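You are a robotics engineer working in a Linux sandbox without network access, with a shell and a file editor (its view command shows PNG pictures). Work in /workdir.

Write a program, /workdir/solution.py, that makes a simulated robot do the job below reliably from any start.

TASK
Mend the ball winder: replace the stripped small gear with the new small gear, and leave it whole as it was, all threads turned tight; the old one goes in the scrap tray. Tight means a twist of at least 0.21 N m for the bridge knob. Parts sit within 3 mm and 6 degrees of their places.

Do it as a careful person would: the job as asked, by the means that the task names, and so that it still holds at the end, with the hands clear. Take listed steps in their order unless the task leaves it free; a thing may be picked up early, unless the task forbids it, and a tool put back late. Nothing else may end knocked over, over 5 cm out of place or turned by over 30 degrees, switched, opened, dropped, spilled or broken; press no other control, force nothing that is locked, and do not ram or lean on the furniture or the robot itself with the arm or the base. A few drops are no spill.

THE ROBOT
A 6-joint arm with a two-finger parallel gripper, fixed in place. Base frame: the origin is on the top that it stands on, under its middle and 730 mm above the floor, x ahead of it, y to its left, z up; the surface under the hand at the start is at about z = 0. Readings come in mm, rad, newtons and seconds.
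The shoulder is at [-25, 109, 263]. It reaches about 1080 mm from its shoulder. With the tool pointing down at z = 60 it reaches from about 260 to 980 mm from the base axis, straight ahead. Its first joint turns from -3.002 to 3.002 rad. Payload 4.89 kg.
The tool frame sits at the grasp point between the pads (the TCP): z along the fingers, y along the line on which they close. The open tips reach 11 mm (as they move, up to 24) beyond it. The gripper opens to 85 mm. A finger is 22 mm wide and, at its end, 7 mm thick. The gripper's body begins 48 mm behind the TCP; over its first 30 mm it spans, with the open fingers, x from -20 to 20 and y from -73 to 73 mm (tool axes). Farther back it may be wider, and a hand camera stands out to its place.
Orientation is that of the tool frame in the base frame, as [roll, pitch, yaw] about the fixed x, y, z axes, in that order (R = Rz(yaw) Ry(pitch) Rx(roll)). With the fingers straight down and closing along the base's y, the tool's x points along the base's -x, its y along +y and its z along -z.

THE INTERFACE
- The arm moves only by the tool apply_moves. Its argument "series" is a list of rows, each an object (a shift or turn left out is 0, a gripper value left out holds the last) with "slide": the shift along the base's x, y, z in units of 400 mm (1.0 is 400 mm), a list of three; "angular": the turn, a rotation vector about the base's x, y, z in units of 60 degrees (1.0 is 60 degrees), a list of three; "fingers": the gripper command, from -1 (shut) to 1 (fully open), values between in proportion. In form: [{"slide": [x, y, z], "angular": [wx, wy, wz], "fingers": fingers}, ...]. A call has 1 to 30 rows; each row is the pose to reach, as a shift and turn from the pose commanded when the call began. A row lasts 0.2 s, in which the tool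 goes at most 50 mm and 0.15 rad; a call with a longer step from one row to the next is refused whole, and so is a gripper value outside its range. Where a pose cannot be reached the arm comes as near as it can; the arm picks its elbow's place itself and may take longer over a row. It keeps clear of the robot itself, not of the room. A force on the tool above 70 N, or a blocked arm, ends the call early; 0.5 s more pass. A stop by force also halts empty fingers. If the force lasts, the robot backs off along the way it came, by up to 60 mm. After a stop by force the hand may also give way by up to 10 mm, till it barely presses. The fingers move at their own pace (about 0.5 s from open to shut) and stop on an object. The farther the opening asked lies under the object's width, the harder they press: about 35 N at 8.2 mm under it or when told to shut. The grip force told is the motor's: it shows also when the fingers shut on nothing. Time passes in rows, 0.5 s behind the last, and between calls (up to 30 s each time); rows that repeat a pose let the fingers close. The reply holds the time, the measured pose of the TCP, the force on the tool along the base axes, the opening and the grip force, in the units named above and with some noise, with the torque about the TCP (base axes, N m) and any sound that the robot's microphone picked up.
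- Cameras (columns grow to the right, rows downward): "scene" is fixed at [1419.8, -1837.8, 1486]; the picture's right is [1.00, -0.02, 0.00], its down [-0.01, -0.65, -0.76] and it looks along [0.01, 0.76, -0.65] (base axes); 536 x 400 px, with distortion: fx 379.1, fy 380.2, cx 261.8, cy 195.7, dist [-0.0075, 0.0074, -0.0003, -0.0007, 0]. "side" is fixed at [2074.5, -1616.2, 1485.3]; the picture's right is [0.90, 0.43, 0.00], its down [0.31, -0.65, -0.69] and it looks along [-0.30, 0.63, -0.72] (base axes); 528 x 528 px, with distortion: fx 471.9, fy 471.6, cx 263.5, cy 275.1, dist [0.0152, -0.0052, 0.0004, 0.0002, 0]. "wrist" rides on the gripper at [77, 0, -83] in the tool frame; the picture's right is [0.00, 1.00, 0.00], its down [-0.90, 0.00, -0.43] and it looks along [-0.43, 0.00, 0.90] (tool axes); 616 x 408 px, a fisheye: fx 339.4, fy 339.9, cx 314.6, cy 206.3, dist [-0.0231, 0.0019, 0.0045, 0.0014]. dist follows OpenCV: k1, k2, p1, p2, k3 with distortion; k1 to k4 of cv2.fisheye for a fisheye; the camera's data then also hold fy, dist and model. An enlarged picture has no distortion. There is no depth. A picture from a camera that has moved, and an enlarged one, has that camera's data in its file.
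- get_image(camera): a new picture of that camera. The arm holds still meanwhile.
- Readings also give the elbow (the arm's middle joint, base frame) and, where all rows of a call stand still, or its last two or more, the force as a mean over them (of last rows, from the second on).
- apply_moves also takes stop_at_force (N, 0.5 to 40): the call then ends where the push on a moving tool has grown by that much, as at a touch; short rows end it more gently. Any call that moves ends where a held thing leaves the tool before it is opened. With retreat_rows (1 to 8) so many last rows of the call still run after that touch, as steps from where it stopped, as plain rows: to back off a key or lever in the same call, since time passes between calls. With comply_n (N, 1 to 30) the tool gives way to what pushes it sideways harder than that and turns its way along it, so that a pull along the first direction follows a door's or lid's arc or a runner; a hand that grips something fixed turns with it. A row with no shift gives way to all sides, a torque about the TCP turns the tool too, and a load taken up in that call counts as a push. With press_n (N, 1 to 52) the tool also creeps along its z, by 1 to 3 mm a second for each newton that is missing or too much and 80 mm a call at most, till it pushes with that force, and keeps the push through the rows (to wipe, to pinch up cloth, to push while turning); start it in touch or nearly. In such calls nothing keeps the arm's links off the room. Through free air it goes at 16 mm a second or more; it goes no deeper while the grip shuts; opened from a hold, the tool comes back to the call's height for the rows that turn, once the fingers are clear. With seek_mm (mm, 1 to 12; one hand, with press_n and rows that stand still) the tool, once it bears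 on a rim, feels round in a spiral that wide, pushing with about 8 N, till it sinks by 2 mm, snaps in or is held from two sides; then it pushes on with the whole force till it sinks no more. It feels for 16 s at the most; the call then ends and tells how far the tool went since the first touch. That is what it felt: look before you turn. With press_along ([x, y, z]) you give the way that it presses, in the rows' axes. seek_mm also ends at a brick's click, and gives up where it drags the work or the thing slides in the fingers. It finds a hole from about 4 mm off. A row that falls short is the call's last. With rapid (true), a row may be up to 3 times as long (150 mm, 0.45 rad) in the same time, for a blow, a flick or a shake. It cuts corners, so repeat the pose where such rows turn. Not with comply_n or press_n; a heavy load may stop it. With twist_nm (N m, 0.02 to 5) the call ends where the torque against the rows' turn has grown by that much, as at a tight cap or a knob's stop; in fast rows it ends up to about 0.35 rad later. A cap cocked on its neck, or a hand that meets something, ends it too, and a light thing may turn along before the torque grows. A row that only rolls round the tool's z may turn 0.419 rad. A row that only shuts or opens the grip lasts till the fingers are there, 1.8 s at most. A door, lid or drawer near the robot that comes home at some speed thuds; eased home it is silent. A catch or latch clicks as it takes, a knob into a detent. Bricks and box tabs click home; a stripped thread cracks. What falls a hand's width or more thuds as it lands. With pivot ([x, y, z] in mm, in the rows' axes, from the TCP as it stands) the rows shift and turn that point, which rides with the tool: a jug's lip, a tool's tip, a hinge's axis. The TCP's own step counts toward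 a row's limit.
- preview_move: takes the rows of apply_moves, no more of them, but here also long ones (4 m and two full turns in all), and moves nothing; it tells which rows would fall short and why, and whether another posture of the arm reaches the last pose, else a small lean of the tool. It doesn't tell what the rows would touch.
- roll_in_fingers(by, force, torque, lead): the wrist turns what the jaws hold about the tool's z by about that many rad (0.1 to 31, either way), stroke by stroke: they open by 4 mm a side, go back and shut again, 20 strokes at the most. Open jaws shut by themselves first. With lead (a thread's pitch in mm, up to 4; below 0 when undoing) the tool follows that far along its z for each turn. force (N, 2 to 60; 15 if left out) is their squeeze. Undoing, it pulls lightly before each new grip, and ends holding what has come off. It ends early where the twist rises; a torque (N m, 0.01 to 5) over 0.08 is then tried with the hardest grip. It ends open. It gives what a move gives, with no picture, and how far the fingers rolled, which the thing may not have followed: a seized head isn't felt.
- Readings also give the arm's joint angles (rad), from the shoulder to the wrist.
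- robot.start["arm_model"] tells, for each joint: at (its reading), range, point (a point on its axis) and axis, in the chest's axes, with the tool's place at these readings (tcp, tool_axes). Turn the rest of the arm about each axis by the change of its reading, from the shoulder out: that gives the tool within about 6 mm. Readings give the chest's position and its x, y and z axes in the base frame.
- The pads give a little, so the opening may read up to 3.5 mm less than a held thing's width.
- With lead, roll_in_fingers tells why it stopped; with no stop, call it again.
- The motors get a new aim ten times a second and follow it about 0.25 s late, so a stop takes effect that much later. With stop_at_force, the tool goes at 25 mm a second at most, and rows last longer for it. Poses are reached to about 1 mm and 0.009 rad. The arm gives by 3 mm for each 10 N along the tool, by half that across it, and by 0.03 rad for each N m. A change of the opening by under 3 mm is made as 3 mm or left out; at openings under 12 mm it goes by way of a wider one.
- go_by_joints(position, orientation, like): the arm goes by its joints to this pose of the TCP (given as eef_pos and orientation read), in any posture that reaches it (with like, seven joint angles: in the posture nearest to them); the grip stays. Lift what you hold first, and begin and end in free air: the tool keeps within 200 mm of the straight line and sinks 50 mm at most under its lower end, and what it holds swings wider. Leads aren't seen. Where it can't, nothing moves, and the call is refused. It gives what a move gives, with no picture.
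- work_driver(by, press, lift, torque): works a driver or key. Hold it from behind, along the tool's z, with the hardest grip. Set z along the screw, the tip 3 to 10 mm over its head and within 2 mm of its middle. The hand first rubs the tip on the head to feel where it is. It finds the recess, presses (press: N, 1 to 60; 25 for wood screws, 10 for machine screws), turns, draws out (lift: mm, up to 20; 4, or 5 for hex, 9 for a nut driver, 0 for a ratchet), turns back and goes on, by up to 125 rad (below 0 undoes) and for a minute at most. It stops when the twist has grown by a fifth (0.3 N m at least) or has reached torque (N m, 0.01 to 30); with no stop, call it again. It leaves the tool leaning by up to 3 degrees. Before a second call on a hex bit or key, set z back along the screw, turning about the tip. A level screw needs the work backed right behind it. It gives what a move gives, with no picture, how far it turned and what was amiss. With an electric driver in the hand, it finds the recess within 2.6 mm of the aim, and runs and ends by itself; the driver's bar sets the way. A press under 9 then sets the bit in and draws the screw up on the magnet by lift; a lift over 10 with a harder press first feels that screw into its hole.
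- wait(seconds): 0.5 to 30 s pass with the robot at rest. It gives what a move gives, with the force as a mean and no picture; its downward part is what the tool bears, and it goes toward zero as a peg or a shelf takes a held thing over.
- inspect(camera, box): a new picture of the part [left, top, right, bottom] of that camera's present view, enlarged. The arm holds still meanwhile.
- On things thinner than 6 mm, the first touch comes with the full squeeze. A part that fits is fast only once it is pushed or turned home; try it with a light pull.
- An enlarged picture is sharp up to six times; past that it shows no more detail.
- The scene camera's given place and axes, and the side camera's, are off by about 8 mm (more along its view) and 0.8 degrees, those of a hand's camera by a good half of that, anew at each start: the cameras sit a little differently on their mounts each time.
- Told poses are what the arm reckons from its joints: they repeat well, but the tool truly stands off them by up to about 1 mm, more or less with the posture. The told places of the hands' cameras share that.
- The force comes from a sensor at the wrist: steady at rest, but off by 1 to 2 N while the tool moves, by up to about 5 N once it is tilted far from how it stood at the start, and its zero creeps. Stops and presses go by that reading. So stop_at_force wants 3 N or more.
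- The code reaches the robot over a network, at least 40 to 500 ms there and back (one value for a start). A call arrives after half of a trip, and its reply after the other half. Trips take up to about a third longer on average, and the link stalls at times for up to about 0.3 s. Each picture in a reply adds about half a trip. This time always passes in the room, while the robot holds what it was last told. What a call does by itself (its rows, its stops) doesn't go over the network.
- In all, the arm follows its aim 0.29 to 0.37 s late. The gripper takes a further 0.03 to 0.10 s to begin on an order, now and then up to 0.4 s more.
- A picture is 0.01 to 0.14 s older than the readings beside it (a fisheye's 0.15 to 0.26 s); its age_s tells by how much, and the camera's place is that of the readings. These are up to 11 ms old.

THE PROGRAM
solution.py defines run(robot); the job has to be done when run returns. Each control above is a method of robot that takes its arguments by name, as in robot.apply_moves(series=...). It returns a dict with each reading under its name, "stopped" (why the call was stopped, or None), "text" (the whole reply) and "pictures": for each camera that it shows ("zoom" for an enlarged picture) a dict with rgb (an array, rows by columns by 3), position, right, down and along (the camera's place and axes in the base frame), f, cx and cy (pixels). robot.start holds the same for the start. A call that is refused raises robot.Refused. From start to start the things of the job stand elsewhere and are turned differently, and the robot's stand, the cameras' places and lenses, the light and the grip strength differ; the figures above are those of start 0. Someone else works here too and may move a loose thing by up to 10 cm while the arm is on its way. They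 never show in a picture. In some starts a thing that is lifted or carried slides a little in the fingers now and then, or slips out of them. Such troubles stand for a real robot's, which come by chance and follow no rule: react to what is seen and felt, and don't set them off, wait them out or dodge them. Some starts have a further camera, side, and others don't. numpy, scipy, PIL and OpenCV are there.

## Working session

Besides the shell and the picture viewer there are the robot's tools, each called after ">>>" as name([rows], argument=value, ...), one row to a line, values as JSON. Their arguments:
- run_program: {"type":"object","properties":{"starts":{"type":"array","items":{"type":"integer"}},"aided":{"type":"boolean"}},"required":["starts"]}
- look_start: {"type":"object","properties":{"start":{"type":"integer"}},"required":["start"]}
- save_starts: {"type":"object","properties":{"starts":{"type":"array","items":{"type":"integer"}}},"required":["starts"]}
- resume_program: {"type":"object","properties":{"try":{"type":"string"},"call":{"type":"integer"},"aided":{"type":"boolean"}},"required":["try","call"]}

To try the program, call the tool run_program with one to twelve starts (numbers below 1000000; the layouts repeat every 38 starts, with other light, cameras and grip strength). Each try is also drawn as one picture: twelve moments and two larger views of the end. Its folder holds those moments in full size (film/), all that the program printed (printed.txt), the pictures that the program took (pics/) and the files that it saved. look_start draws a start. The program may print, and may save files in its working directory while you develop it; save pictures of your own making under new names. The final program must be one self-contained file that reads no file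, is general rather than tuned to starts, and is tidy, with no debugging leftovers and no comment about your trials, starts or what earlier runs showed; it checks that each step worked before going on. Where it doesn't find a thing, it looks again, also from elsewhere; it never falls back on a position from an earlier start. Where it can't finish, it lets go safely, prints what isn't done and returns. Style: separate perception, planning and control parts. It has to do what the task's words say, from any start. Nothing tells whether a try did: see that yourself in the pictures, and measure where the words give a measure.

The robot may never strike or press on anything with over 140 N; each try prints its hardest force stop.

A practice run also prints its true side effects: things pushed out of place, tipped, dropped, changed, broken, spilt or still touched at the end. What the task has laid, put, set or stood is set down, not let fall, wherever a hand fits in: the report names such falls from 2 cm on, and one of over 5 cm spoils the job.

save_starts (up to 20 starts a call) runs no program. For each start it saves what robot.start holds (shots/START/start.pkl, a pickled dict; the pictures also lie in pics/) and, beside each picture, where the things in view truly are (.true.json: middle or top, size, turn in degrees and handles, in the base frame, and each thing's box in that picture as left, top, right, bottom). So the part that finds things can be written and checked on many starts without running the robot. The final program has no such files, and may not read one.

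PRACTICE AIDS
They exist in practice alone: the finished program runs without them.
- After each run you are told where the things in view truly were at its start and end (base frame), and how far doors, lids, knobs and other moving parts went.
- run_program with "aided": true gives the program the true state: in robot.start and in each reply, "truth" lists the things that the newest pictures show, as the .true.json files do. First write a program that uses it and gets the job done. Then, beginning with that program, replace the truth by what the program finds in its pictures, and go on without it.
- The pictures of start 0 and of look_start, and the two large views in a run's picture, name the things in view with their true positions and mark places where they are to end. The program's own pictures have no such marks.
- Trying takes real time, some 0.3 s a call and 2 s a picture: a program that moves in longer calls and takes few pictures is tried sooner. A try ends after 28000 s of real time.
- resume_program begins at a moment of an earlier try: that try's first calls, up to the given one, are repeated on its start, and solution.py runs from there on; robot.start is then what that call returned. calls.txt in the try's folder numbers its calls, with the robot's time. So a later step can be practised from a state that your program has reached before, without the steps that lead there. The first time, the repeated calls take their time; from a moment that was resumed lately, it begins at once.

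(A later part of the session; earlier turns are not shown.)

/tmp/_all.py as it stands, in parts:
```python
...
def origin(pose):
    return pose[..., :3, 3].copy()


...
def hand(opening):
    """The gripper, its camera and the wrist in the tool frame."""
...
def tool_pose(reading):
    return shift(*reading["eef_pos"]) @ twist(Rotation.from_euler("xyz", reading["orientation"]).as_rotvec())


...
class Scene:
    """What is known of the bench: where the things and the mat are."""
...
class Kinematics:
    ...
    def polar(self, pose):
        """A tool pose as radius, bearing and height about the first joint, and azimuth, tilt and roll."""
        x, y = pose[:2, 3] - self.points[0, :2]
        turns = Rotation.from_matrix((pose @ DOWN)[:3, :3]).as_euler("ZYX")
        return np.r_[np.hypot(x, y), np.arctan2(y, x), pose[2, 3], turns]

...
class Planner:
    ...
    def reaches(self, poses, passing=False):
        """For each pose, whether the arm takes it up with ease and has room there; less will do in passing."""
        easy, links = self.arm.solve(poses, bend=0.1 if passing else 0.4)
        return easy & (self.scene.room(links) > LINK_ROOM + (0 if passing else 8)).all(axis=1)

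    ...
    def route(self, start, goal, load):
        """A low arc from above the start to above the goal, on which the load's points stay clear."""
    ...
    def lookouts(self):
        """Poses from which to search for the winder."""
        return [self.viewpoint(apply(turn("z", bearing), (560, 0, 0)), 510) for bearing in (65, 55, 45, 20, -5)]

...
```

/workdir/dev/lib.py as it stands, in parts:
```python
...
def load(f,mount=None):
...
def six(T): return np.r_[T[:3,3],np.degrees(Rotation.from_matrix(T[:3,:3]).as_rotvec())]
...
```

>>> run_program(starts=[213,214,215,216,217,218,219,220,221,222,223,224], aided=false)

```text
start 213: the program ran to its end; ended at 1301 s after 614 calls; force stops 0; side effects: none; picture: runs/035_start213/film.png
truly, at the start (base frame, mm): wooden gear middle [265.0, 525.0, 58.0], turned 90.0 degrees; new small gear middle [431.0, 384.0, 27.0], turned 71.0 degrees; gear bridge middle [265.0, 486.0, 61.0], turned 90.0 degrees; platter middle [265.0, 430.0, 75.0], turned 90.0 degrees; winding cone middle [265.0, 430.0, 122.0], turned 90.0 degrees; bridge knob middle [265.0, 362.0, 75.0], turned 90.0 degrees; bridge knob middle [265.0, 610.0, 75.0], turned 90.0 degrees; winder crank middle [288.0, 525.0, 95.0], turned 90.0 degrees; end cap middle [265.0, 430.0, 174.0], turned 90.0 degrees; stripped small gear middle [265.0, 430.0, 52.0], turned 90.0 degrees; winder scrap top [370.0, 770.0, 13.0], turned 90.0 degrees
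truly, at the end (base frame, mm): wooden gear middle [264.0, 526.0, 58.0], turned 90.0 degrees; new small gear middle [264.0, 431.0, 52.0], turned 73.0 degrees; gear bridge middle [264.0, 488.0, 61.0], turned 90.0 degrees; platter middle [264.0, 431.0, 75.0], turned 89.0 degrees; winding cone middle [264.0, 431.0, 122.0], turned 90.0 degrees; bridge knob middle [263.0, 363.0, 75.0], turned -177.0 degrees; bridge knob middle [265.0, 611.0, 75.0], turned -178.0 degrees; winder crank middle [287.0, 526.0, 95.0], turned 90.0 degrees; end cap middle [264.0, 431.0, 174.0], turned 89.0 degrees; stripped small gear middle [370.0, 772.0, 31.0], turned 50.0 degrees; winder scrap top [371.0, 771.0, 13.0], turned 90.0 degrees; ball winder base middle [264.0, 476.0, 93.0], turned 90.0 degrees; ball winder kit board middle [310.0, 481.0, 5.0], turned 90.0 degrees; ball winder leaflet middle [7.0, 480.0, 213.0], turned 90.0 degrees; scrap tray middle [371.0, 771.0, 23.0], turned 90.0 degrees
The winder is mended.

start 214: the program ran to its end; ended at 1253 s after 631 calls; force stops 0; side effects: none; picture: runs/035_start214/film.png
truly, at the start (base frame, mm): wooden gear middle [265.0, 525.0, 58.0], turned 90.0 degrees; new small gear middle [421.0, 419.0, 27.0], turned -26.0 degrees; gear bridge middle [265.0, 486.0, 61.0], turned 90.0 degrees; platter middle [265.0, 430.0, 75.0], turned 90.0 degrees; winding cone middle [265.0, 430.0, 122.0], turned 90.0 degrees; bridge knob middle [265.0, 362.0, 75.0], turned 90.0 degrees; bridge knob middle [265.0, 610.0, 75.0], turned 90.0 degrees; winder crank middle [288.0, 525.0, 95.0], turned 90.0 degrees; end cap middle [265.0, 430.0, 174.0], turned 90.0 degrees; stripped small gear middle [265.0, 430.0, 52.0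], turned 90.0 degrees; winder scrap top [370.0, 770.0, 13.0], turned 90.0 degrees; ball winder leaflet middle [7.0, 480.0, 213.0], turned 90.0 degrees; ball winder base middle [265.0, 475.0, 93.0], turned 90.0 degrees; ball winder kit board middle [310.0, 480.0, 5.0], turned 90.0 degrees
truly, at the end (base frame, mm): wooden gear middle [263.0, 524.0, 58.0], turned 90.0 degrees; new small gear middle [262.0, 429.0, 52.0], turned -25.0 degrees; gear bridge middle [262.0, 486.0, 61.0], turned 89.0 degrees; platter middle [262.0, 429.0, 75.0], turned 89.0 degrees; winding cone middle [262.0, 429.0, 122.0], turned 90.0 degrees; bridge knob middle [262.0, 361.0, 75.0], turned 127.0 degrees; bridge knob middle [263.0, 609.0, 75.0], turned 130.0 degrees; winder crank middle [286.0, 524.0, 95.0], turned 90.0 degrees; end cap middle [262.0, 429.0, 174.0], turned 91.0 degrees; stripped small gear middle [371.0, 771.0, 31.0], turned 50.0 degrees; winder scrap top [371.0, 771.0, 13.0], turned 90.0 degrees; ball winder base middle [262.0, 474.0, 93.0], turned 90.0 degrees; ball winder kit board middle [311.0, 481.0, 5.0], turned 90.0 degrees; ball winder leaflet middle [7.0, 480.0, 213.0], turned 90.0 degrees; scrap tray middle [371.0, 771.0, 23.0], turned 90.0 degrees
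The winder is mended.

start 215: the program ran to its end; ended at 1 s after 1 calls; force stops 0; side effects: none; picture: runs/035_start215/film.png
truly, at the start (base frame, mm): wooden gear middle [265.0, 475.0, 58.0], turned 90.0 degrees; new small gear middle [415.0, 317.0, 27.0], turned -45.0 degrees; gear bridge middle [265.0, 436.0, 61.0], turned 90.0 degrees; platter middle [265.0, 380.0, 75.0], turned 90.0 degrees; winding cone middle [265.0, 380.0, 122.0], turned 90.0 degrees; winder crank middle [288.0, 475.0, 95.0], turned 90.0 degrees; end cap middle [265.0, 380.0, 174.0], turned 90.0 degrees; stripped small gear middle [265.0, 380.0, 52.0], turned 90.0 degrees; winder scrap top [370.0, 720.0, 13.0], turned 90.0 degrees; ball winder leaflet middle [7.0, 430.0, 213.0], turned 90.0 degrees
truly, at the end (base frame, mm): wooden gear middle [265.0, 475.0, 58.0], turned 90.0 degrees; new small gear middle [415.0, 317.0, 27.0], turned -45.0 degrees; gear bridge middle [265.0, 436.0, 61.0], turned 90.0 degrees; platter middle [265.0, 380.0, 75.0], turned 90.0 degrees; winding cone middle [265.0, 380.0, 122.0], turned 90.0 degrees; winder crank middle [288.0, 475.0, 95.0], turned 90.0 degrees; end cap middle [265.0, 380.0, 174.0], turned 90.0 degrees; stripped small gear middle [265.0, 380.0, 52.0], turned 90.0 degrees; winder scrap top [370.0, 720.0, 13.0], turned 90.0 degrees; ball winder leaflet middle [7.0, 430.0, 213.0], turned 90.0 degrees
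Stopped, because the arm fell short. Not done: survey the bench, take off the end cap, take off the winding cone, take off the platter, take off the crank, take off the right bridge knob, take off the left bridge knob, take off the gear bridge, scrap the stripped gear, put on the new gear, put on the gear bridge, put on the left bridge knob, put on the right bridge knob, put on the crank, put on the platter, put on the winding cone, put on the end cap, check the scrap tray.

start 216: the program ran to its end; ended at 1258 s after 625 calls; force stops 0; side effects: none; picture: runs/035_start216/film.png
truly, at the start (base frame, mm): wooden gear middle [265.0, 525.0, 58.0], turned 90.0 degrees; new small gear middle [329.0, 145.0, 27.0], turned 71.0 degrees; gear bridge middle [265.0, 486.0, 61.0], turned 90.0 degrees; platter middle [265.0, 430.0, 75.0], turned 90.0 degrees; winding cone middle [265.0, 430.0, 122.0], turned 90.0 degrees; bridge knob middle [265.0, 362.0, 75.0], turned 90.0 degrees; bridge knob middle [265.0, 610.0, 75.0], turned 90.0 degrees; winder crank middle [288.0, 525.0, 95.0], turned 90.0 degrees; end cap middle [265.0, 430.0, 174.0], turned 90.0 degrees; stripped small gear middle [265.0, 430.0, 52.0], turned 90.0 degrees; winder scrap top [370.0, 770.0, 13.0], turned 90.0 degrees; ball winder base middle [265.0, 475.0, 93.0], turned 90.0 degrees; ball winder kit board middle [310.0, 480.0, 5.0], turned 90.0 degrees; ball winder leaflet middle [7.0, 480.0, 213.0], turned 90.0 degrees; scrap tray middle [370.0, 770.0, 23.0], turned 90.0 degrees
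truly, at the end (base frame, mm): wooden gear middle [264.0, 526.0, 58.0], turned 90.0 degrees; new small gear middle [263.0, 431.0, 52.0], turned 73.0 degrees; gear bridge middle [263.0, 486.0, 61.0], turned 90.0 degrees; platter middle [263.0, 431.0, 75.0], turned 85.0 degrees; winding cone middle [263.0, 431.0, 122.0], turned 89.0 degrees; bridge knob middle [263.0, 363.0, 75.0], turned 178.0 degrees; bridge knob middle [264.0, 611.0, 75.0], turned 178.0 degrees; winder crank middle [287.0, 526.0, 95.0], turned 90.0 degrees; end cap middle [263.0, 431.0, 174.0], turned 90.0 degrees; stripped small gear middle [371.0, 771.0, 31.0], turned 50.0 degrees; winder scrap top [370.0, 771.0, 13.0], turned 90.0 degrees; ball winder base middle [264.0, 476.0, 93.0], turned 90.0 degrees; ball winder kit board middle [310.0, 481.0, 5.0], turned 90.0 degrees; ball winder leaflet middle [7.0, 480.0, 213.0], turned 90.0 degrees; scrap tray middle [370.0, 771.0, 23.0], turned 90.0 degrees
The winder is mended.

start 217: the program ran to its end; ended at 1338 s after 611 calls; force stops 0; side effects: none; picture: runs/035_start217/film.png
truly, at the start (base frame, mm): wooden gear middle [265.0, 525.0, 58.0], turned 90.0 degrees; new small gear middle [425.0, 350.0, 27.0], turned -168.0 degrees; gear bridge middle [265.0, 486.0, 61.0], turned 90.0 degrees; platter middle [265.0, 430.0, 75.0], turned 90.0 degrees; winding cone middle [265.0, 430.0, 122.0], turned 90.0 degrees; bridge knob middle [265.0, 362.0, 75.0], turned 90.0 degrees; bridge knob middle [265.0, 610.0, 75.0], turned 90.0 degrees; winder crank middle [288.0, 525.0, 95.0], turned 90.0 degrees; end cap middle [265.0, 430.0, 174.0], turned 90.0 degrees; stripped small gear middle [265.0, 430.0, 52.0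], turned 90.0 degrees; winder scrap top [370.0, 770.0, 13.0], turned 90.0 degrees; ball winder leaflet middle [11.0, 479.0, 213.0], turned 90.0 degrees
truly, at the end (base frame, mm): wooden gear middle [264.0, 524.0, 58.0], turned 90.0 degrees; new small gear middle [263.0, 429.0, 52.0], turned -173.0 degrees; gear bridge middle [264.0, 485.0, 61.0], turned 90.0 degrees; platter middle [263.0, 429.0, 75.0], turned 90.0 degrees; winding cone middle [264.0, 429.0, 122.0], turned 90.0 degrees; bridge knob middle [263.0, 361.0, 75.0], turned 118.0 degrees; bridge knob middle [264.0, 609.0, 75.0], turned 131.0 degrees; winder crank middle [287.0, 524.0, 95.0], turned 90.0 degrees; end cap middle [263.0, 429.0, 174.0], turned 89.0 degrees; stripped small gear middle [370.0, 771.0, 31.0], turned 50.0 degrees; winder scrap top [370.0, 770.0, 13.0], turned 90.0 degrees; ball winder base middle [264.0, 474.0, 93.0], turned 90.0 degrees; ball winder kit board middle [310.0, 480.0, 5.0], turned 90.0 degrees; ball winder leaflet middle [11.0, 479.0, 213.0], turned 90.0 degrees; scrap tray middle [370.0, 770.0, 23.0], turned 90.0 degrees
The winder is mended.

start 218: the program ran to its end; ended at 1282 s after 648 calls; force stops 0; side effects: none; picture: runs/035_start218/film.png
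truly, at the start (base frame, mm): wooden gear middle [265.0, 525.0, 58.0], turned 90.0 degrees; new small gear middle [331.0, 258.0, 27.0], turned 116.0 degrees; gear bridge middle [265.0, 486.0, 61.0], turned 90.0 degrees; platter middle [265.0, 430.0, 75.0], turned 90.0 degrees; winding cone middle [265.0, 430.0, 122.0], turned 90.0 degrees; bridge knob middle [265.0, 362.0, 75.0], turned 90.0 degrees; bridge knob middle [265.0, 610.0, 75.0], turned 90.0 degrees; winder crank middle [288.0, 525.0, 95.0], turned 90.0 degrees; stripped small gear middle [265.0, 430.0, 52.0], turned 90.0 degrees; winder scrap top [370.0, 770.0, 13.0], turned 90.0 degrees; ball winder leaflet middle [7.0, 480.0, 213.0], turned 90.0 degrees; ball winder base middle [265.0, 475.0, 93.0], turned 90.0 degrees
truly, at the end (base frame, mm): wooden gear middle [263.0, 523.0, 58.0], turned 90.0 degrees; new small gear middle [263.0, 428.0, 52.0], turned 122.0 degrees; gear bridge middle [263.0, 484.0, 61.0], turned 90.0 degrees; platter middle [263.0, 428.0, 75.0], turned 90.0 degrees; winding cone middle [263.0, 428.0, 122.0], turned 90.0 degrees; bridge knob middle [262.0, 360.0, 75.0], turned 88.0 degrees; bridge knob middle [264.0, 608.0, 75.0], turned 165.0 degrees; winder crank middle [286.0, 523.0, 95.0], turned 90.0 degrees; end cap middle [263.0, 428.0, 174.0], turned 91.0 degrees; stripped small gear middle [370.0, 770.0, 31.0], turned 46.0 degrees; winder scrap top [370.0, 770.0, 13.0], turned 90.0 degrees; ball winder base middle [263.0, 473.0, 93.0], turned 90.0 degrees; ball winder kit board middle [310.0, 480.0, 5.0], turned 90.0 degrees; ball winder leaflet middle [7.0, 480.0, 213.0], turned 90.0 degrees; scrap tray middle [370.0, 770.0, 23.0], turned 90.0 degrees
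gear bridge: it slipped from the fingers
The winder is mended.

start 219: the program ran to its end; ended at 1292 s after 612 calls; force stops 0; side effects: none; picture: runs/035_start219/film.png
truly, at the start (base frame, mm): wooden gear middle [265.0, 525.0, 58.0], turned 90.0 degrees; new small gear middle [319.0, 270.0, 27.0], turned -21.0 degrees; gear bridge middle [265.0, 486.0, 61.0], turned 90.0 degrees; platter middle [265.0, 430.0, 75.0], turned 90.0 degrees; winding cone middle [265.0, 430.0, 122.0], turned 90.0 degrees; bridge knob middle [265.0, 362.0, 75.0], turned 90.0 degrees; bridge knob middle [265.0, 610.0, 75.0], turned 90.0 degrees; winder crank middle [288.0, 525.0, 95.0], turned 90.0 degrees; end cap middle [265.0, 430.0, 174.0], turned 90.0 degrees; stripped small gear middle [265.0, 430.0, 52.0], turned 90.0 degrees; winder scrap top [370.0, 770.0, 13.0], turned 90.0 degrees; ball winder leaflet middle [8.0, 480.0, 213.0], turned 91.0 degrees; ball winder base middle [265.0, 475.0, 93.0], turned 90.0 degrees; ball winder kit board middle [310.0, 480.0, 5.0], turned 90.0 degrees
truly, at the end (base frame, mm): wooden gear middle [264.0, 523.0, 58.0], turned 89.0 degrees; new small gear middle [263.0, 428.0, 52.0], turned -25.0 degrees; gear bridge middle [263.0, 484.0, 61.0], turned 89.0 degrees; platter middle [263.0, 428.0, 75.0], turned 90.0 degrees; winding cone middle [262.0, 428.0, 122.0], turned 89.0 degrees; bridge knob middle [262.0, 360.0, 75.0], turned 154.0 degrees; bridge knob middle [265.0, 608.0, 75.0], turned 124.0 degrees; winder crank middle [287.0, 523.0, 95.0], turned 90.0 degrees; end cap middle [263.0, 428.0, 174.0], turned 91.0 degrees; stripped small gear middle [370.0, 770.0, 31.0], turned 50.0 degrees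; winder scrap top [371.0, 770.0, 13.0], turned 90.0 degrees; ball winder base middle [263.0, 473.0, 93.0], turned 89.0 degrees; ball winder kit board middle [311.0, 480.0, 5.0], turned 90.0 degrees; ball winder leaflet middle [8.0, 480.0, 213.0], turned 91.0 degrees; scrap tray middle [371.0, 770.0, 23.0], turned 90.0 degrees
The winder is mended.

start 220: the program ran to its end; ended at 1394 s after 673 calls; force stops 0; side effects: none; picture: runs/035_start220/film.png
truly, at the start (base frame, mm): wooden gear middle [215.0, 575.0, 58.0], turned 90.0 degrees; new small gear middle [392.0, 287.0, 27.0], turned -94.0 degrees; gear bridge middle [215.0, 536.0, 61.0], turned 90.0 degrees; platter middle [215.0, 480.0, 75.0], turned 90.0 degrees; winding cone middle [215.0, 480.0, 122.0], turned 90.0 degrees; bridge knob middle [215.0, 412.0, 75.0], turned 90.0 degrees; bridge knob middle [215.0, 660.0, 75.0], turned 90.0 degrees; winder crank middle [238.0, 575.0, 95.0], turned 90.0 degrees; end cap middle [215.0, 480.0, 174.0], turned 90.0 degrees; stripped small gear middle [215.0, 480.0, 52.0], turned 90.0 degrees; winder scrap top [320.0, 820.0, 13.0], turned 90.0 degrees
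truly, at the end (base frame, mm): wooden gear middle [214.0, 576.0, 58.0], turned 90.0 degrees; new small gear middle [214.0, 481.0, 52.0], turned -90.0 degrees; gear bridge middle [215.0, 537.0, 61.0], turned 90.0 degrees; platter middle [214.0, 481.0, 75.0], turned 88.0 degrees; winding cone middle [214.0, 480.0, 122.0], turned 90.0 degrees; bridge knob middle [214.0, 413.0, 75.0], turned -176.0 degrees; bridge knob middle [215.0, 661.0, 75.0], turned -176.0 degrees; winder crank middle [237.0, 576.0, 95.0], turned 90.0 degrees; end cap middle [214.0, 481.0, 174.0], turned 89.0 degrees; stripped small gear middle [321.0, 821.0, 31.0], turned 44.0 degrees; winder scrap top [321.0, 821.0, 13.0], turned 90.0 degrees; ball winder base middle [214.0, 526.0, 93.0], turned 90.0 degrees; ball winder kit board middle [260.0, 531.0, 5.0], turned 90.0 degrees; ball winder leaflet middle [-43.0, 530.0, 213.0], turned 90.0 degrees; scrap tray middle [321.0, 821.0, 23.0], turned 90.0 degrees
gear bridge: it slipped from the fingers
gear bridge: it slipped from the fingers
The winder is mended.

start 221: the program ran to its end; ended at 1238 s after 613 calls; force stops 0; side effects: none; picture: runs/035_start221/film.png
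truly, at the start (base frame, mm): wooden gear middle [265.0, 525.0, 58.0], turned 90.0 degrees; new small gear middle [401.0, 495.0, 27.0], turned 169.0 degrees; gear bridge middle [265.0, 486.0, 61.0], turned 90.0 degrees; platter middle [265.0, 430.0, 75.0], turned 90.0 degrees; winding cone middle [265.0, 430.0, 122.0], turned 90.0 degrees; bridge knob middle [265.0, 362.0, 75.0], turned 90.0 degrees; bridge knob middle [265.0, 610.0, 75.0], turned 90.0 degrees; winder crank middle [288.0, 525.0, 95.0], turned 90.0 degrees; end cap middle [265.0, 430.0, 174.0], turned 90.0 degrees; stripped small gear middle [265.0, 430.0, 52.0], turned 90.0 degrees; winder scrap top [370.0, 770.0, 13.0], turned 90.0 degrees; ball winder leaflet middle [7.0, 480.0, 213.0], turned 90.0 degrees
truly, at the end (base frame, mm): wooden gear middle [264.0, 524.0, 58.0], turned 89.0 degrees; new small gear middle [264.0, 429.0, 52.0], turned 172.0 degrees; gear bridge middle [264.0, 485.0, 61.0], turned 89.0 degrees; platter middle [264.0, 429.0, 75.0], turned 89.0 degrees; winding cone middle [264.0, 429.0, 122.0], turned 90.0 degrees; bridge knob middle [263.0, 361.0, 75.0], turned 129.0 degrees; bridge knob middle [265.0, 609.0, 75.0], turned 123.0 degrees; winder crank middle [287.0, 524.0, 95.0], turned 90.0 degrees; end cap middle [264.0, 429.0, 174.0], turned 90.0 degrees; stripped small gear middle [370.0, 770.0, 31.0], turned 50.0 degrees; winder scrap top [371.0, 770.0, 13.0], turned 90.0 degrees; ball winder base middle [264.0, 474.0, 93.0], turned 89.0 degrees; ball winder kit board middle [311.0, 480.0, 5.0], turned 90.0 degrees; ball winder leaflet middle [7.0, 480.0, 213.0], turned 90.0 degrees; scrap tray middle [371.0, 770.0, 23.0], turned 90.0 degrees
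The winder is mended.

start 222: the program ran to its end; ended at 1432 s after 614 calls; force stops 0; side effects: none; picture: runs/035_start222/film.png
truly, at the start (base frame, mm): wooden gear middle [265.0, 525.0, 58.0], turned 90.0 degrees; new small gear middle [437.0, 317.0, 27.0], turned 156.0 degrees; gear bridge middle [265.0, 486.0, 61.0], turned 90.0 degrees; platter middle [265.0, 430.0, 75.0], turned 90.0 degrees; winding cone middle [265.0, 430.0, 122.0], turned 90.0 degrees; bridge knob middle [265.0, 362.0, 75.0], turned 90.0 degrees; bridge knob middle [265.0, 610.0, 75.0], turned 90.0 degrees; winder crank middle [288.0, 525.0, 95.0], turned 90.0 degrees; end cap middle [265.0, 430.0, 174.0], turned 90.0 degrees; stripped small gear middle [265.0, 430.0, 52.0], turned 90.0 degrees; winder scrap top [370.0, 770.0, 13.0], turned 90.0 degrees; ball winder kit board middle [310.0, 480.0, 5.0], turned 90.0 degrees; ball winder base middle [265.0, 475.0, 93.0], turned 90.0 degrees
truly, at the end (base frame, mm): wooden gear middle [264.0, 524.0, 58.0], turned 90.0 degrees; new small gear middle [263.0, 429.0, 52.0], turned 155.0 degrees; gear bridge middle [264.0, 485.0, 61.0], turned 90.0 degrees; platter middle [264.0, 429.0, 75.0], turned 90.0 degrees; winding cone middle [263.0, 429.0, 122.0], turned 90.0 degrees; bridge knob middle [263.0, 361.0, 75.0], turned 97.0 degrees; bridge knob middle [264.0, 609.0, 75.0], turned 119.0 degrees; winder crank middle [287.0, 524.0, 95.0], turned 90.0 degrees; end cap middle [263.0, 429.0, 174.0], turned 91.0 degrees; stripped small gear middle [371.0, 770.0, 31.0], turned 50.0 degrees; winder scrap top [371.0, 770.0, 13.0], turned 90.0 degrees; ball winder base middle [264.0, 474.0, 93.0], turned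 90.0 degrees; ball winder kit board middle [310.0, 480.0, 5.0], turned 90.0 degrees; ball winder leaflet middle [7.0, 480.0, 213.0], turned 90.0 degrees; scrap tray middle [371.0, 770.0, 23.0], turned 90.0 degrees
The winder is mended.

start 223: the program ran to its end; ended at 1391 s after 622 calls; force stops 0; side effects: none; picture: runs/035_start223/film.png
truly, at the start (base frame, mm): wooden gear middle [265.0, 525.0, 58.0], turned 90.0 degrees; new small gear middle [423.0, 425.0, 27.0], turned -70.0 degrees; gear bridge middle [265.0, 486.0, 61.0], turned 90.0 degrees; platter middle [265.0, 430.0, 75.0], turned 90.0 degrees; winding cone middle [265.0, 430.0, 122.0], turned 90.0 degrees; bridge knob middle [265.0, 362.0, 75.0], turned 90.0 degrees; bridge knob middle [265.0, 610.0, 75.0], turned 90.0 degrees; winder crank middle [288.0, 525.0, 95.0], turned 90.0 degrees; end cap middle [265.0, 430.0, 174.0], turned 90.0 degrees; stripped small gear middle [265.0, 430.0, 52.0], turned 90.0 degrees; winder scrap top [370.0, 770.0, 13.0], turned 90.0 degrees; ball winder base middle [265.0, 475.0, 93.0], turned 90.0 degrees; ball winder kit board middle [310.0, 480.0, 5.0], turned 90.0 degrees; ball winder leaflet middle [7.0, 480.0, 213.0], turned 90.0 degrees
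truly, at the end (base frame, mm): wooden gear middle [264.0, 523.0, 58.0], turned 89.0 degrees; new small gear middle [263.0, 429.0, 52.0], turned -74.0 degrees; gear bridge middle [264.0, 484.0, 61.0], turned 89.0 degrees; platter middle [263.0, 428.0, 75.0], turned 90.0 degrees; winding cone middle [263.0, 428.0, 122.0], turned 89.0 degrees; bridge knob middle [262.0, 361.0, 75.0], turned 120.0 degrees; bridge knob middle [266.0, 609.0, 75.0], turned 127.0 degrees; winder crank middle [287.0, 523.0, 95.0], turned 89.0 degrees; end cap middle [263.0, 429.0, 174.0], turned 91.0 degrees; stripped small gear middle [371.0, 770.0, 31.0], turned 50.0 degrees; winder scrap top [371.0, 770.0, 13.0], turned 90.0 degrees; ball winder base middle [264.0, 474.0, 93.0], turned 89.0 degrees; ball winder kit board middle [311.0, 480.0, 5.0], turned 90.0 degrees; ball winder leaflet middle [7.0, 480.0, 213.0], turned 90.0 degrees; scrap tray middle [371.0, 770.0, 23.0], turned 90.0 degrees
The winder is mended.

start 224: the program ran to its end; ended at 1421 s after 668 calls; force stops 0; side effects: none; picture: runs/035_start224/film.png
truly, at the start (base frame, mm): wooden gear middle [264.0, 525.0, 58.0], turned 90.0 degrees; new small gear middle [325.0, 199.0, 27.0], turned 31.0 degrees; gear bridge middle [264.0, 486.0, 61.0], turned 90.0 degrees; platter middle [264.0, 430.0, 75.0], turned 90.0 degrees; winding cone middle [264.0, 430.0, 122.0], turned 90.0 degrees; bridge knob middle [264.0, 362.0, 75.0], turned 90.0 degrees; bridge knob middle [264.0, 610.0, 75.0], turned 90.0 degrees; winder crank middle [287.0, 525.0, 95.0], turned 90.0 degrees; end cap middle [264.0, 430.0, 174.0], turned 90.0 degrees; stripped small gear middle [264.0, 430.0, 52.0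], turned 90.0 degrees; winder scrap top [369.0, 770.0, 13.0], turned 90.0 degrees; ball winder leaflet middle [7.0, 480.0, 213.0], turned 90.0 degrees; ball winder base middle [264.0, 475.0, 93.0], turned 90.0 degrees
truly, at the end (base frame, mm): wooden gear middle [263.0, 524.0, 58.0], turned 89.0 degrees; new small gear middle [262.0, 428.0, 52.0], turned 28.0 degrees; gear bridge middle [263.0, 484.0, 61.0], turned 90.0 degrees; platter middle [262.0, 429.0, 75.0], turned 104.0 degrees; winding cone middle [262.0, 428.0, 122.0], turned 91.0 degrees; bridge knob middle [261.0, 360.0, 75.0], turned 142.0 degrees; bridge knob middle [264.0, 608.0, 75.0], turned 129.0 degrees; winder crank middle [286.0, 523.0, 95.0], turned 90.0 degrees; end cap middle [262.0, 428.0, 174.0], turned 91.0 degrees; stripped small gear middle [370.0, 769.0, 31.0], turned 50.0 degrees; winder scrap top [370.0, 770.0, 13.0], turned 90.0 degrees; ball winder base middle [263.0, 473.0, 93.0], turned 89.0 degrees; ball winder kit board middle [310.0, 480.0, 5.0], turned 90.0 degrees; ball winder leaflet middle [7.0, 480.0, 213.0], turned 90.0 degrees; scrap tray middle [370.0, 770.0, 23.0], turned 90.0 degrees
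left bridge knob: it has to be set down and taken anew
The winder is mended.
```

```bash
cd /workdir && ls runs/035_start215 runs/035_start215/pics; cat runs/035_start215/calls.txt | cut -c1-3000; cat runs/035_start215/printed.txt; ls shots | head -60; cat dev/lib.py | head -60
```

```text
runs/035_start215:
calls.txt
film
film.png
pics
printed.txt
solution.py

runs/035_start215/pics:
000_scene.json
000_scene.png
000_side.json
000_side.png
000_wrist.json
000_wrist.png
1 1.0 s apply_moves
Stopped, because the arm fell short. Not done: survey the bench, take off the end cap, take off the winding cone, take off the platter, take off the crank, take off the right bridge knob, take off the left bridge knob, take off the gear bridge, scrap the stripped gear, put on the new gear, put on the gear bridge, put on the left bridge knob, put on the right bridge knob, put on the crank, put on the platter, put on the winding cone, put on the end cap, check the scrap tray.
0
1
10
11
12
13
14
15
16
17
18
19
2
20
21
22
23
24
25
26
27
28
29
3
30
31
32
33
34
35
36
37
4
5
6
7
8
9
import glob,pickle,sys,time
_src=''.join(open(f).read() for f in sorted(glob.glob('/workdir/src/[a-y]_*.py')))
import os; _p='/tmp/_all.py'; open(_p+str(os.getpid()),'w').write(_src); os.replace(_p+str(os.getpid()),_p)
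exec(compile(_src,'/tmp/_all.py','exec'))
np.set_printoptions(precision=2,suppress=True,linewidth=200)
THINGS={t.name:t for t in (WINDER,TRAY,*COVERING,OLD_GEAR,NEW_GEAR)}
def load(f,mount=None):
    d=pickle.load(open(f,'rb'))
    if f.endswith('.pkl'):
        T=shift(*d['eef']); T[:3,:3]=d['R']; v=View(d,T,d['width'],np.eye(4) if mount is None else mount)
    else:
        c=d['told']; P=dict(rgb=cv2.imdecode(d['jpg'],1),position=c[:3,3],right=c[:3,0],down=c[:3,1],along=c[:3,2],f=d['focal'][0],fy=d['focal'][1],cx=d['centre'][0],cy=d['centre'][1],dist=d['fisheye'],model='fisheye' if d['fisheye'] else None)
        v=View(P,d['tool'],d['opening'],d['mount'] if mount is None else mount)
        sc=v.scene=Scene(); sc.poses={THINGS[n]:p for n,p in d['poses'].items()}; sc.fixtures=[(BACKDROP,p) for p in d['fixtures']]
        v.part=THINGS.get(d['part']); v.held=d['held']
        if WINDER in sc.poses: paint(sc.mat,cells(apply(sc.fixtures[0][1] if sc.fixtures else sc.poses[WINDER],[(x,y,0) for x in (-390,490) for y in (-210,120)])),1)
    v.truth=d.get('truth'); v.name=f; v.extra=d; return v
def six(T): return np.r_[T[:3,3],np.degrees(Rotation.from_matrix(T[:3,:3]).as_rotvec())]
def overlay(v,items,k=2,others=()):
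    im=cv2.resize(v.rgb,None,fx=k,fy=k,interpolation=cv2.INTER_CUBIC)
    for i,(s,p) in enumerate(items):
        if all(pc.slack>=ROUGH for pc in s.pieces) and not s.marks: continue
        pts,*_=edge_points(v,s,p,[*items[:i],*items[i+1:],*others])
        for q in v.project(apply(p,pts)): cv2.circle(im,tuple(np.int32(((q+.5)*k-.5)*16)),12,(0,255,255),-1,cv2.LINE_AA,4)
    return im
def save(ims,cols=2,out='/tmp/m.png'):
    h=max(i.shape[0] for i in ims); w=max(i.shape[1] for i in ims); rows=(len(ims)+cols-1)//cols
    M=np.zeros((h*rows,w*cols,3),np.uint8)
    for n,i in enumerate(ims): M[n//cols*h:n//cols*h+i.shape[0],n%cols*w:n%cols*w+i.shape[1]]=i
    cv2.imwrite(out,M[:,:,::-1])
def true(v,name): return [t for t in v.truth or [] if t['name']==name]
def label(im,t):
    im=np.ascontiguousarray(im); cv2.putText(im,t,(3,14),0,.5,(255,255,0),1); return im
```

View /workdir/runs/035_start215/film.png

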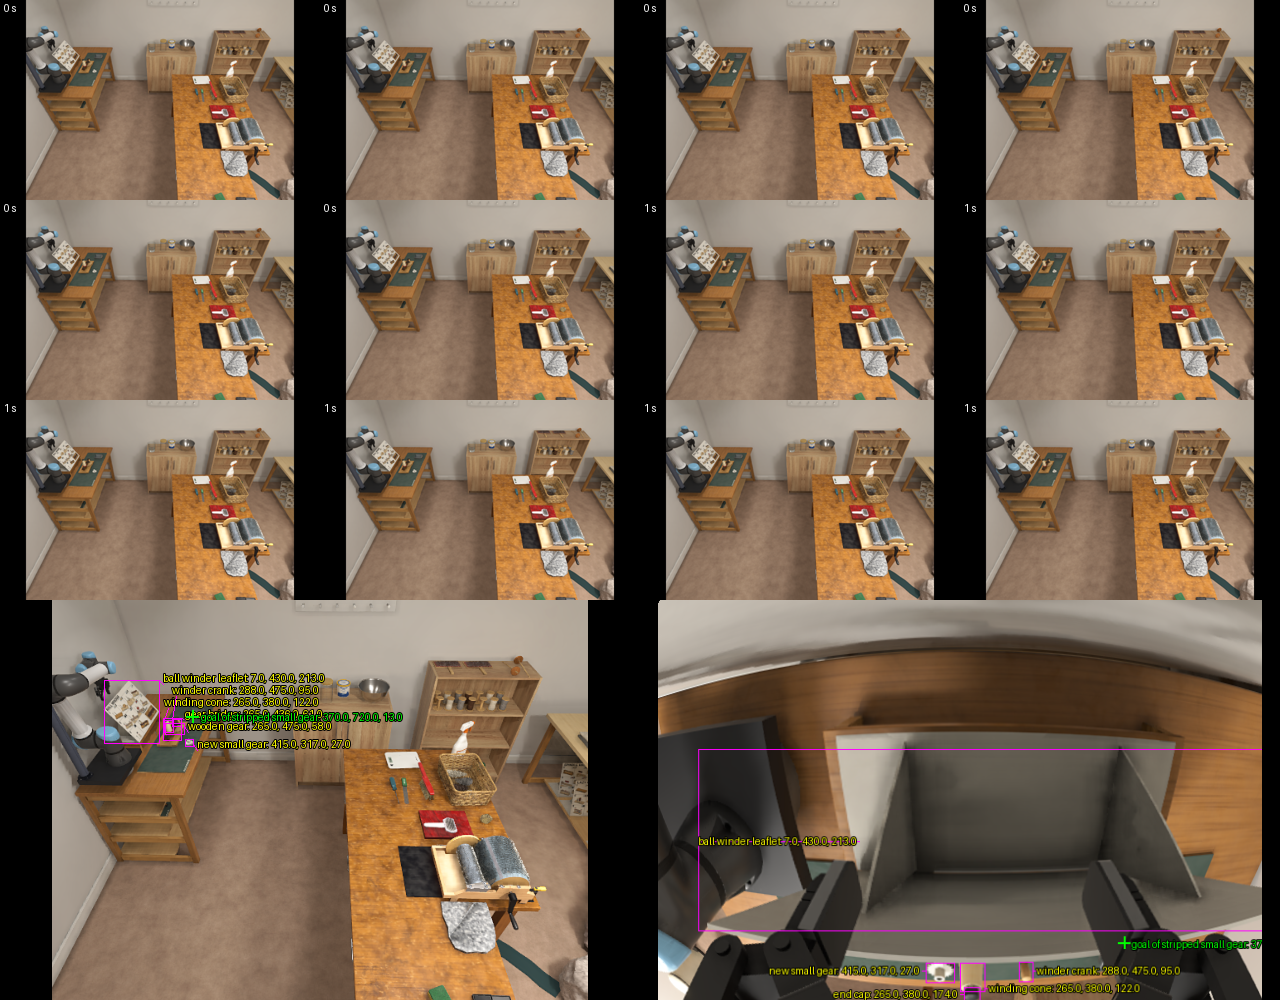

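>>> save_starts(starts=[215])

```text
shots/215: start.pkl, pics/000_scene.true.json, pics/000_wrist.true.json, pics/000_side.true.json
```

```bash
cd /workdir && cat > /tmp/a.py <<'E'
import sys; sys.path.insert(0,'dev')
from lib import *
for s in [215,25]+list(range(38)):
    d=pickle.load(open(f'shots/{s}/start.pkl','rb'))
    print(s,np.array(d['eef_pos']),np.array(d['orientation']),np.array(d['joint angles']),np.array(d['chest position']), 'elbow',d.get('elbow'))
d=pickle.load(open(f'shots/215/start.pkl','rb'))
print(d['text'])
sc=Scene(); pl=Planner(d,sc)
st=tool_pose(d)
L=pl.lookouts(); print([None if l is None else six(l) for l in L])
g=[l for l in L if l is not None][0]
path=pl.route(st,g,hand(85).skin)
print(len(path)); 
e=pl.reaches(path,passing=True)
for p,k in list(zip(path,e))[::3]: print(origin(p),pl.arm.polar(p),k)
E
OMP_NUM_THREADS=1 python3 /tmp/a.py
```

```text
215 [-97.4 375.7 354.3] [-3.14  0.   -3.14] [ 1.63 -0.24  0.    2.01  1.78  1.57  1.63] [  0.1  -0.1 263.1] elbow [59.0, -100.1, 676.0]
25 [400.2 456.1 391.2] [-3.14  0.   -3.14] [0.69 0.15 0.   1.55 1.7  1.57 0.69] [  0.    0.1 262.9] elbow [105.0, 46.2, 682.9]
0 [400.5 434.4 351.2] [3.14 0.   3.14] [0.66 0.13 0.   1.68 1.81 1.57 0.67] [  0.1   0.1 263.1] elbow [97.8, 38.9, 685.0]
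1 [-11.2 519.3 344. ] [-3.14  0.    3.14] [1.45 0.07 0.   1.77 1.83 1.57 1.45] [ -0.   -0.  262.9] elbow [56.1, 29.0, 687.0]
2 [-144.2  359.8  368.9] [ 3.14  0.   -3.14] [ 1.76 -0.23  0.    1.97  1.74  1.57  1.76] [ -0.1   0.1 262.7] elbow [71.1, -94.1, 677.1]
3 [ 25.5 559.7 444.5] [-3.14  0.    3.14] [1.39 0.13 0.   1.44 1.56 1.57 1.4 ] [  0.   0. 263.] elbow [62.8, 53.9, 685.1]
4 [-87.1 378.  396.9] [3.14 0.   3.14] [ 1.61 -0.26  0.    1.92  1.66  1.57  1.61] [ -0.1  -0.2 262.9] elbow [56.9, -108.0, 673.9]
5 [-66.7 556.5 412. ] [-3.14  0.   -3.14] [1.56 0.15 0.   1.49 1.65 1.57 1.56] [ -0.1  -0.1 262.9] elbow [54.0, 64.0, 683.0]
6 [-86.8 466.3 405.9] [-3.14  0.    3.14] [ 1.6  -0.05  0.    1.72  1.67  1.57  1.6 ] [ -0.1   0.1 263. ] elbow [54.0, -20.1, 688.0]
7 [403.7 494.8 387.1] [-3.14  0.    3.14] [0.74 0.23 0.   1.46 1.69 1.57 0.74] [ -0.1  -0.  262.9] elbow [128.1, 71.0, 676.9]
8 [298.7 363.4 397.5] [-3.14 -0.    3.14] [ 0.68 -0.18  0.    1.86  1.68  1.57  0.68] [ -0.1   0.  263. ] elbow [-3.8, -41.9, 681.0]
9 [274.4 411.9 415.5] [ 3.14 -0.    3.14] [ 0.8  -0.11  0.    1.75  1.64  1.57  0.8 ] [ -0.2   0.1 263. ] elbow [23.0, -28.1, 685.9]
10 [385.4 274.4 390.9] [ 3.14 -0.   -3.14] [ 0.38 -0.2   0.    1.89  1.69  1.57  0.38] [  0.1  -0.2 263. ] elbow [-22.0, -25.0, 679.0]
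11 [310.5 389.3 375.1] [ 3.14 -0.   -3.14] [ 0.7  -0.1   0.    1.85  1.75  1.57  0.7 ] [  0.1   0.1 262.9] elbow [22.9, -22.2, 686.0]
12 [148.1 494.8 340.7] [ 3.14  0.   -3.14] [1.13 0.02 0.   1.83 1.84 1.57 1.13] [ -0.1  -0.2 263. ] elbow [56.9, 9.1, 687.9]
13 [366.3 359.  341.8] [ 3.14  0.   -3.14] [ 0.58 -0.06  0.    1.9   1.84  1.57  0.58] [  0.1  -0.1 263.1] elbow [33.9, -8.1, 687.1]
14 [223.8 449.9 414.3] [3.14 0.   3.14] [ 0.94 -0.07  0.    1.72  1.65  1.57  0.94] [ -0.    0.  262.9] elbow [36.0, -21.1, 686.8]
15 [156.7 578.9 401.1] [ 3.14  0.   -3.14] [1.18 0.19 0.   1.47 1.67 1.57 1.18] [  0.1   0.2 263. ] elbow [85.1, 78.0, 680.3]
16 [394.2 241.5 415. ] [ 3.14  0.   -3.14] [ 0.29 -0.24  0.    1.86  1.62  1.57  0.29] [  0.1   0.2 263. ] elbow [-39.1, -22.7, 676.1]
17 [ 89.4 474.9 418.3] [-3.14  0.    3.14] [ 1.22 -0.08  0.    1.72  1.64  1.57  1.22] [ -0.1  -0.1 262.8] elbow [42.0, -30.0, 687.1]
18 [ -0.9 468.7 444.4] [3.14 0.   3.14] [ 1.41 -0.09  0.    1.66  1.57  1.57  1.41] [ -0.1  -0.1 263. ] elbow [46.9, -37.0, 686.0]
19 [370.1 489.2 353.7] [3.14 0.   3.14] [0.77 0.19 0.   1.6  1.79 1.57 0.77] [  0.2   0.2 263.1] elbow [113.2, 61.0, 679.9]
20 [391.4 383.8 342.5] [ 3.14  0.   -3.14] [0.59 0.02 0.   1.81 1.84 1.57 0.59] [  0.2  -0.1 262.9] elbow [65.2, 12.1, 687.9]
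21 [382.9 486.  360. ] [ 3.14 -0.   -3.14] [0.75 0.2  0.   1.57 1.77 1.57 0.75] [ -0.1  -0.  263. ] elbow [116.1, 61.8, 680.0]
22 [239.4 560.6 415.2] [ 3.14  0.   -3.14] [1.03 0.19 0.   1.44 1.63 1.57 1.03] [ -0.  -0. 263.] elbow [96.1, 74.2, 680.1]
23 [113.8 628.4 364.6] [3.14 0.   3.14] [1.27 0.31 0.   1.42 1.73 1.57 1.27] [  0.   -0.1 262.9] elbow [91.0, 125.9, 668.0]
24 [-26.8 559.3 390.3] [-3.14  0.    3.14] [1.49 0.15 0.   1.55 1.7  1.57 1.49] [ -0.    0.1 262.9] elbow [58.0, 62.0, 683.9]
25 [400.2 456.1 391.2] [-3.14  0.   -3.14] [0.69 0.15 0.   1.55 1.7  1.57 0.69] [  0.    0.1 262.9] elbow [105.0, 46.2, 682.9]
26 [-41.2 612.7 375.8] [-3.14  0.    3.14] [1.52 0.28 0.   1.43 1.71 1.57 1.52] [  0.  -0. 263.] elbow [59.2, 117.8, 670.9]
27 [333.4 451.4 378.4] [ 3.14  0.   -3.14] [0.77 0.06 0.   1.69 1.74 1.57 0.77] [ -0.    0.1 263. ] elbow [72.0, 22.0, 686.9]
28 [-86.2 554.  399.5] [3.14 0.   3.14] [1.59 0.16 0.   1.52 1.68 1.57 1.59] [  0.    0.1 262.9] elbow [52.0, 66.8, 683.1]
29 [397.3 395.6 430.8] [-3.14 -0.    3.14] [0.6  0.03 0.   1.58 1.61 1.57 0.6 ] [ -0.2   0.1 262.9] elbow [65.0, 12.1, 688.2]
30 [ 65.3 481.5 412.8] [ 3.14 -0.    3.14] [ 1.28 -0.07  0.    1.72  1.66  1.57  1.28] [ -0.    0.  263.1] elbow [45.0, -25.0, 687.0]
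31 [134.9 575.1 361.2] [-3.14  0.    3.14] [1.21 0.19 0.   1.58 1.77 1.57 1.21] [ -0.1  -0.1 263.1] elbow [82.3, 76.9, 681.1]
32 [  5.  560.7 420.7] [-3.14  0.   -3.14] [1.43 0.13 0.   1.49 1.62 1.57 1.43] [  0.1  -0.  263. ] elbow [60.7, 55.9, 684.1]
33 [355.2 445.9 409.1] [-3.14 -0.    3.14] [0.73 0.07 0.   1.6  1.66 1.57 0.73] [ -0.   -0.1 263.1] elbow [76.0, 24.1, 687.0]
34 [619.9 182.7 371.4] [ 3.14  0.   -3.14] [0.09 0.21 0.   1.53 1.74 1.57 0.08] [ -0.7   0.1 263.1] elbow [146.0, 14.1, 679.0]
35 [426.8 434.7 382.9] [3.14 0.   3.14] [0.63 0.15 0.   1.57 1.72 1.57 0.63] [ -0.   -0.1 263. ] elbow [109.0, 44.2, 683.1]
36 [-22.2 643.4 351. ] [-3.14  0.    3.14] [1.49 0.36 0.   1.39 1.75 1.57 1.49] [ -0.2  -0.1 262.9] elbow [65.1, 149.0, 661.0]
37 [161.4 534.  409.5] [-3.14  0.    3.14] [1.13 0.09 0.   1.57 1.66 1.57 1.13] [ -0.   0. 263.] elbow [69.0, 36.0, 686.1]
clock: 0.0
eef_pos: [-97.4, 375.7, 354.3]
orientation: [-3.141, 0.0, -3.141]
ft_force: [0.0, 0.0, 0.0]
torque: [0.0, 0.0, 0.0]
width: 85.2
gripper_force: 0.1
joint angles: [1.632, -0.236, 0.0, 2.012, 1.777, 1.571, 1.632]
elbow: [59.0, -100.1, 676.0]
chest position: [0.1, -0.1, 263.1]
chest axes: [[1.0, -0.0002, 0.0], [0.0002, 1.0, 0.0], [0.0, 0.0, 1.0]]
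[array([ 372.32,  507.42,  392.07,   -0.  , -155.  ,   -0.  ]), array([ 456.86,  458.62,  392.07,   -0.  , -155.  ,   -0.  ]), array([ 531.64,  395.87,  392.07,   -0.  , -155.  ,   -0.  ]), array([ 661.89,  191.42,  392.07,   -0.  , -155.  ,   -0.  ]), array([ 693.53,  -48.92,  392.07,   -0.  , -155.  ,   -0.  ])]
63
[-97.4  375.7  406.21] [407.47   1.97 406.21   0.     0.    -0.  ] False
[-83.13 391.09 406.45] [416.59   1.92 406.45   0.     0.02  -0.  ] False
[-67.77 405.94 406.68] [425.7    1.88 406.68   0.     0.04  -0.  ] False
[-51.35 420.19 406.91] [434.82   1.83 406.91   0.     0.06  -0.  ] False
[-33.88 433.77 407.14] [443.94   1.78 407.14   0.     0.08  -0.  ] True
[-15.4  446.62 407.35] [453.05   1.74 407.35   0.     0.11  -0.  ] True
[  4.07 458.66 407.57] [462.17   1.69 407.57   0.     0.13  -0.  ] True
[ 24.49 469.84 407.77] [471.28   1.65 407.77   0.     0.15  -0.  ] True
[ 45.81 480.09 407.97] [480.4    1.6  407.97   0.     0.17  -0.  ] True
[ 68.   489.35 408.17] [489.52   1.55 408.17   0.     0.19  -0.  ] True
[ 91.01 497.57 408.36] [498.63   1.51 408.36   0.     0.21  -0.  ] True
[114.79 504.7  408.54] [507.75   1.46 408.54   0.     0.23  -0.  ] True
[139.28 510.66 408.72] [516.87   1.42 408.72   0.     0.25  -0.  ] True
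[164.44 515.43 408.89] [525.98   1.37 408.89   0.     0.27  -0.  ] True
[190.19 518.94 409.06] [535.1    1.33 409.06   0.     0.3   -0.  ] True
[216.49 521.16 409.21] [544.21   1.28 409.21   0.     0.32  -0.  ] True
[243.25 522.04 409.37] [553.33   1.23 409.37   0.     0.34  -0.  ] True
[270.42 521.54 409.51] [562.45   1.19 409.51   0.     0.36  -0.  ] True
[297.92 519.64 409.65] [571.56   1.14 409.65   0.     0.38  -0.  ] True
[325.68 516.29 409.79] [580.68   1.1  409.79   0.     0.4   -0.  ] True
[353.63 511.47 409.91] [589.8    1.05 409.91   0.     0.42  -0.  ] True
```

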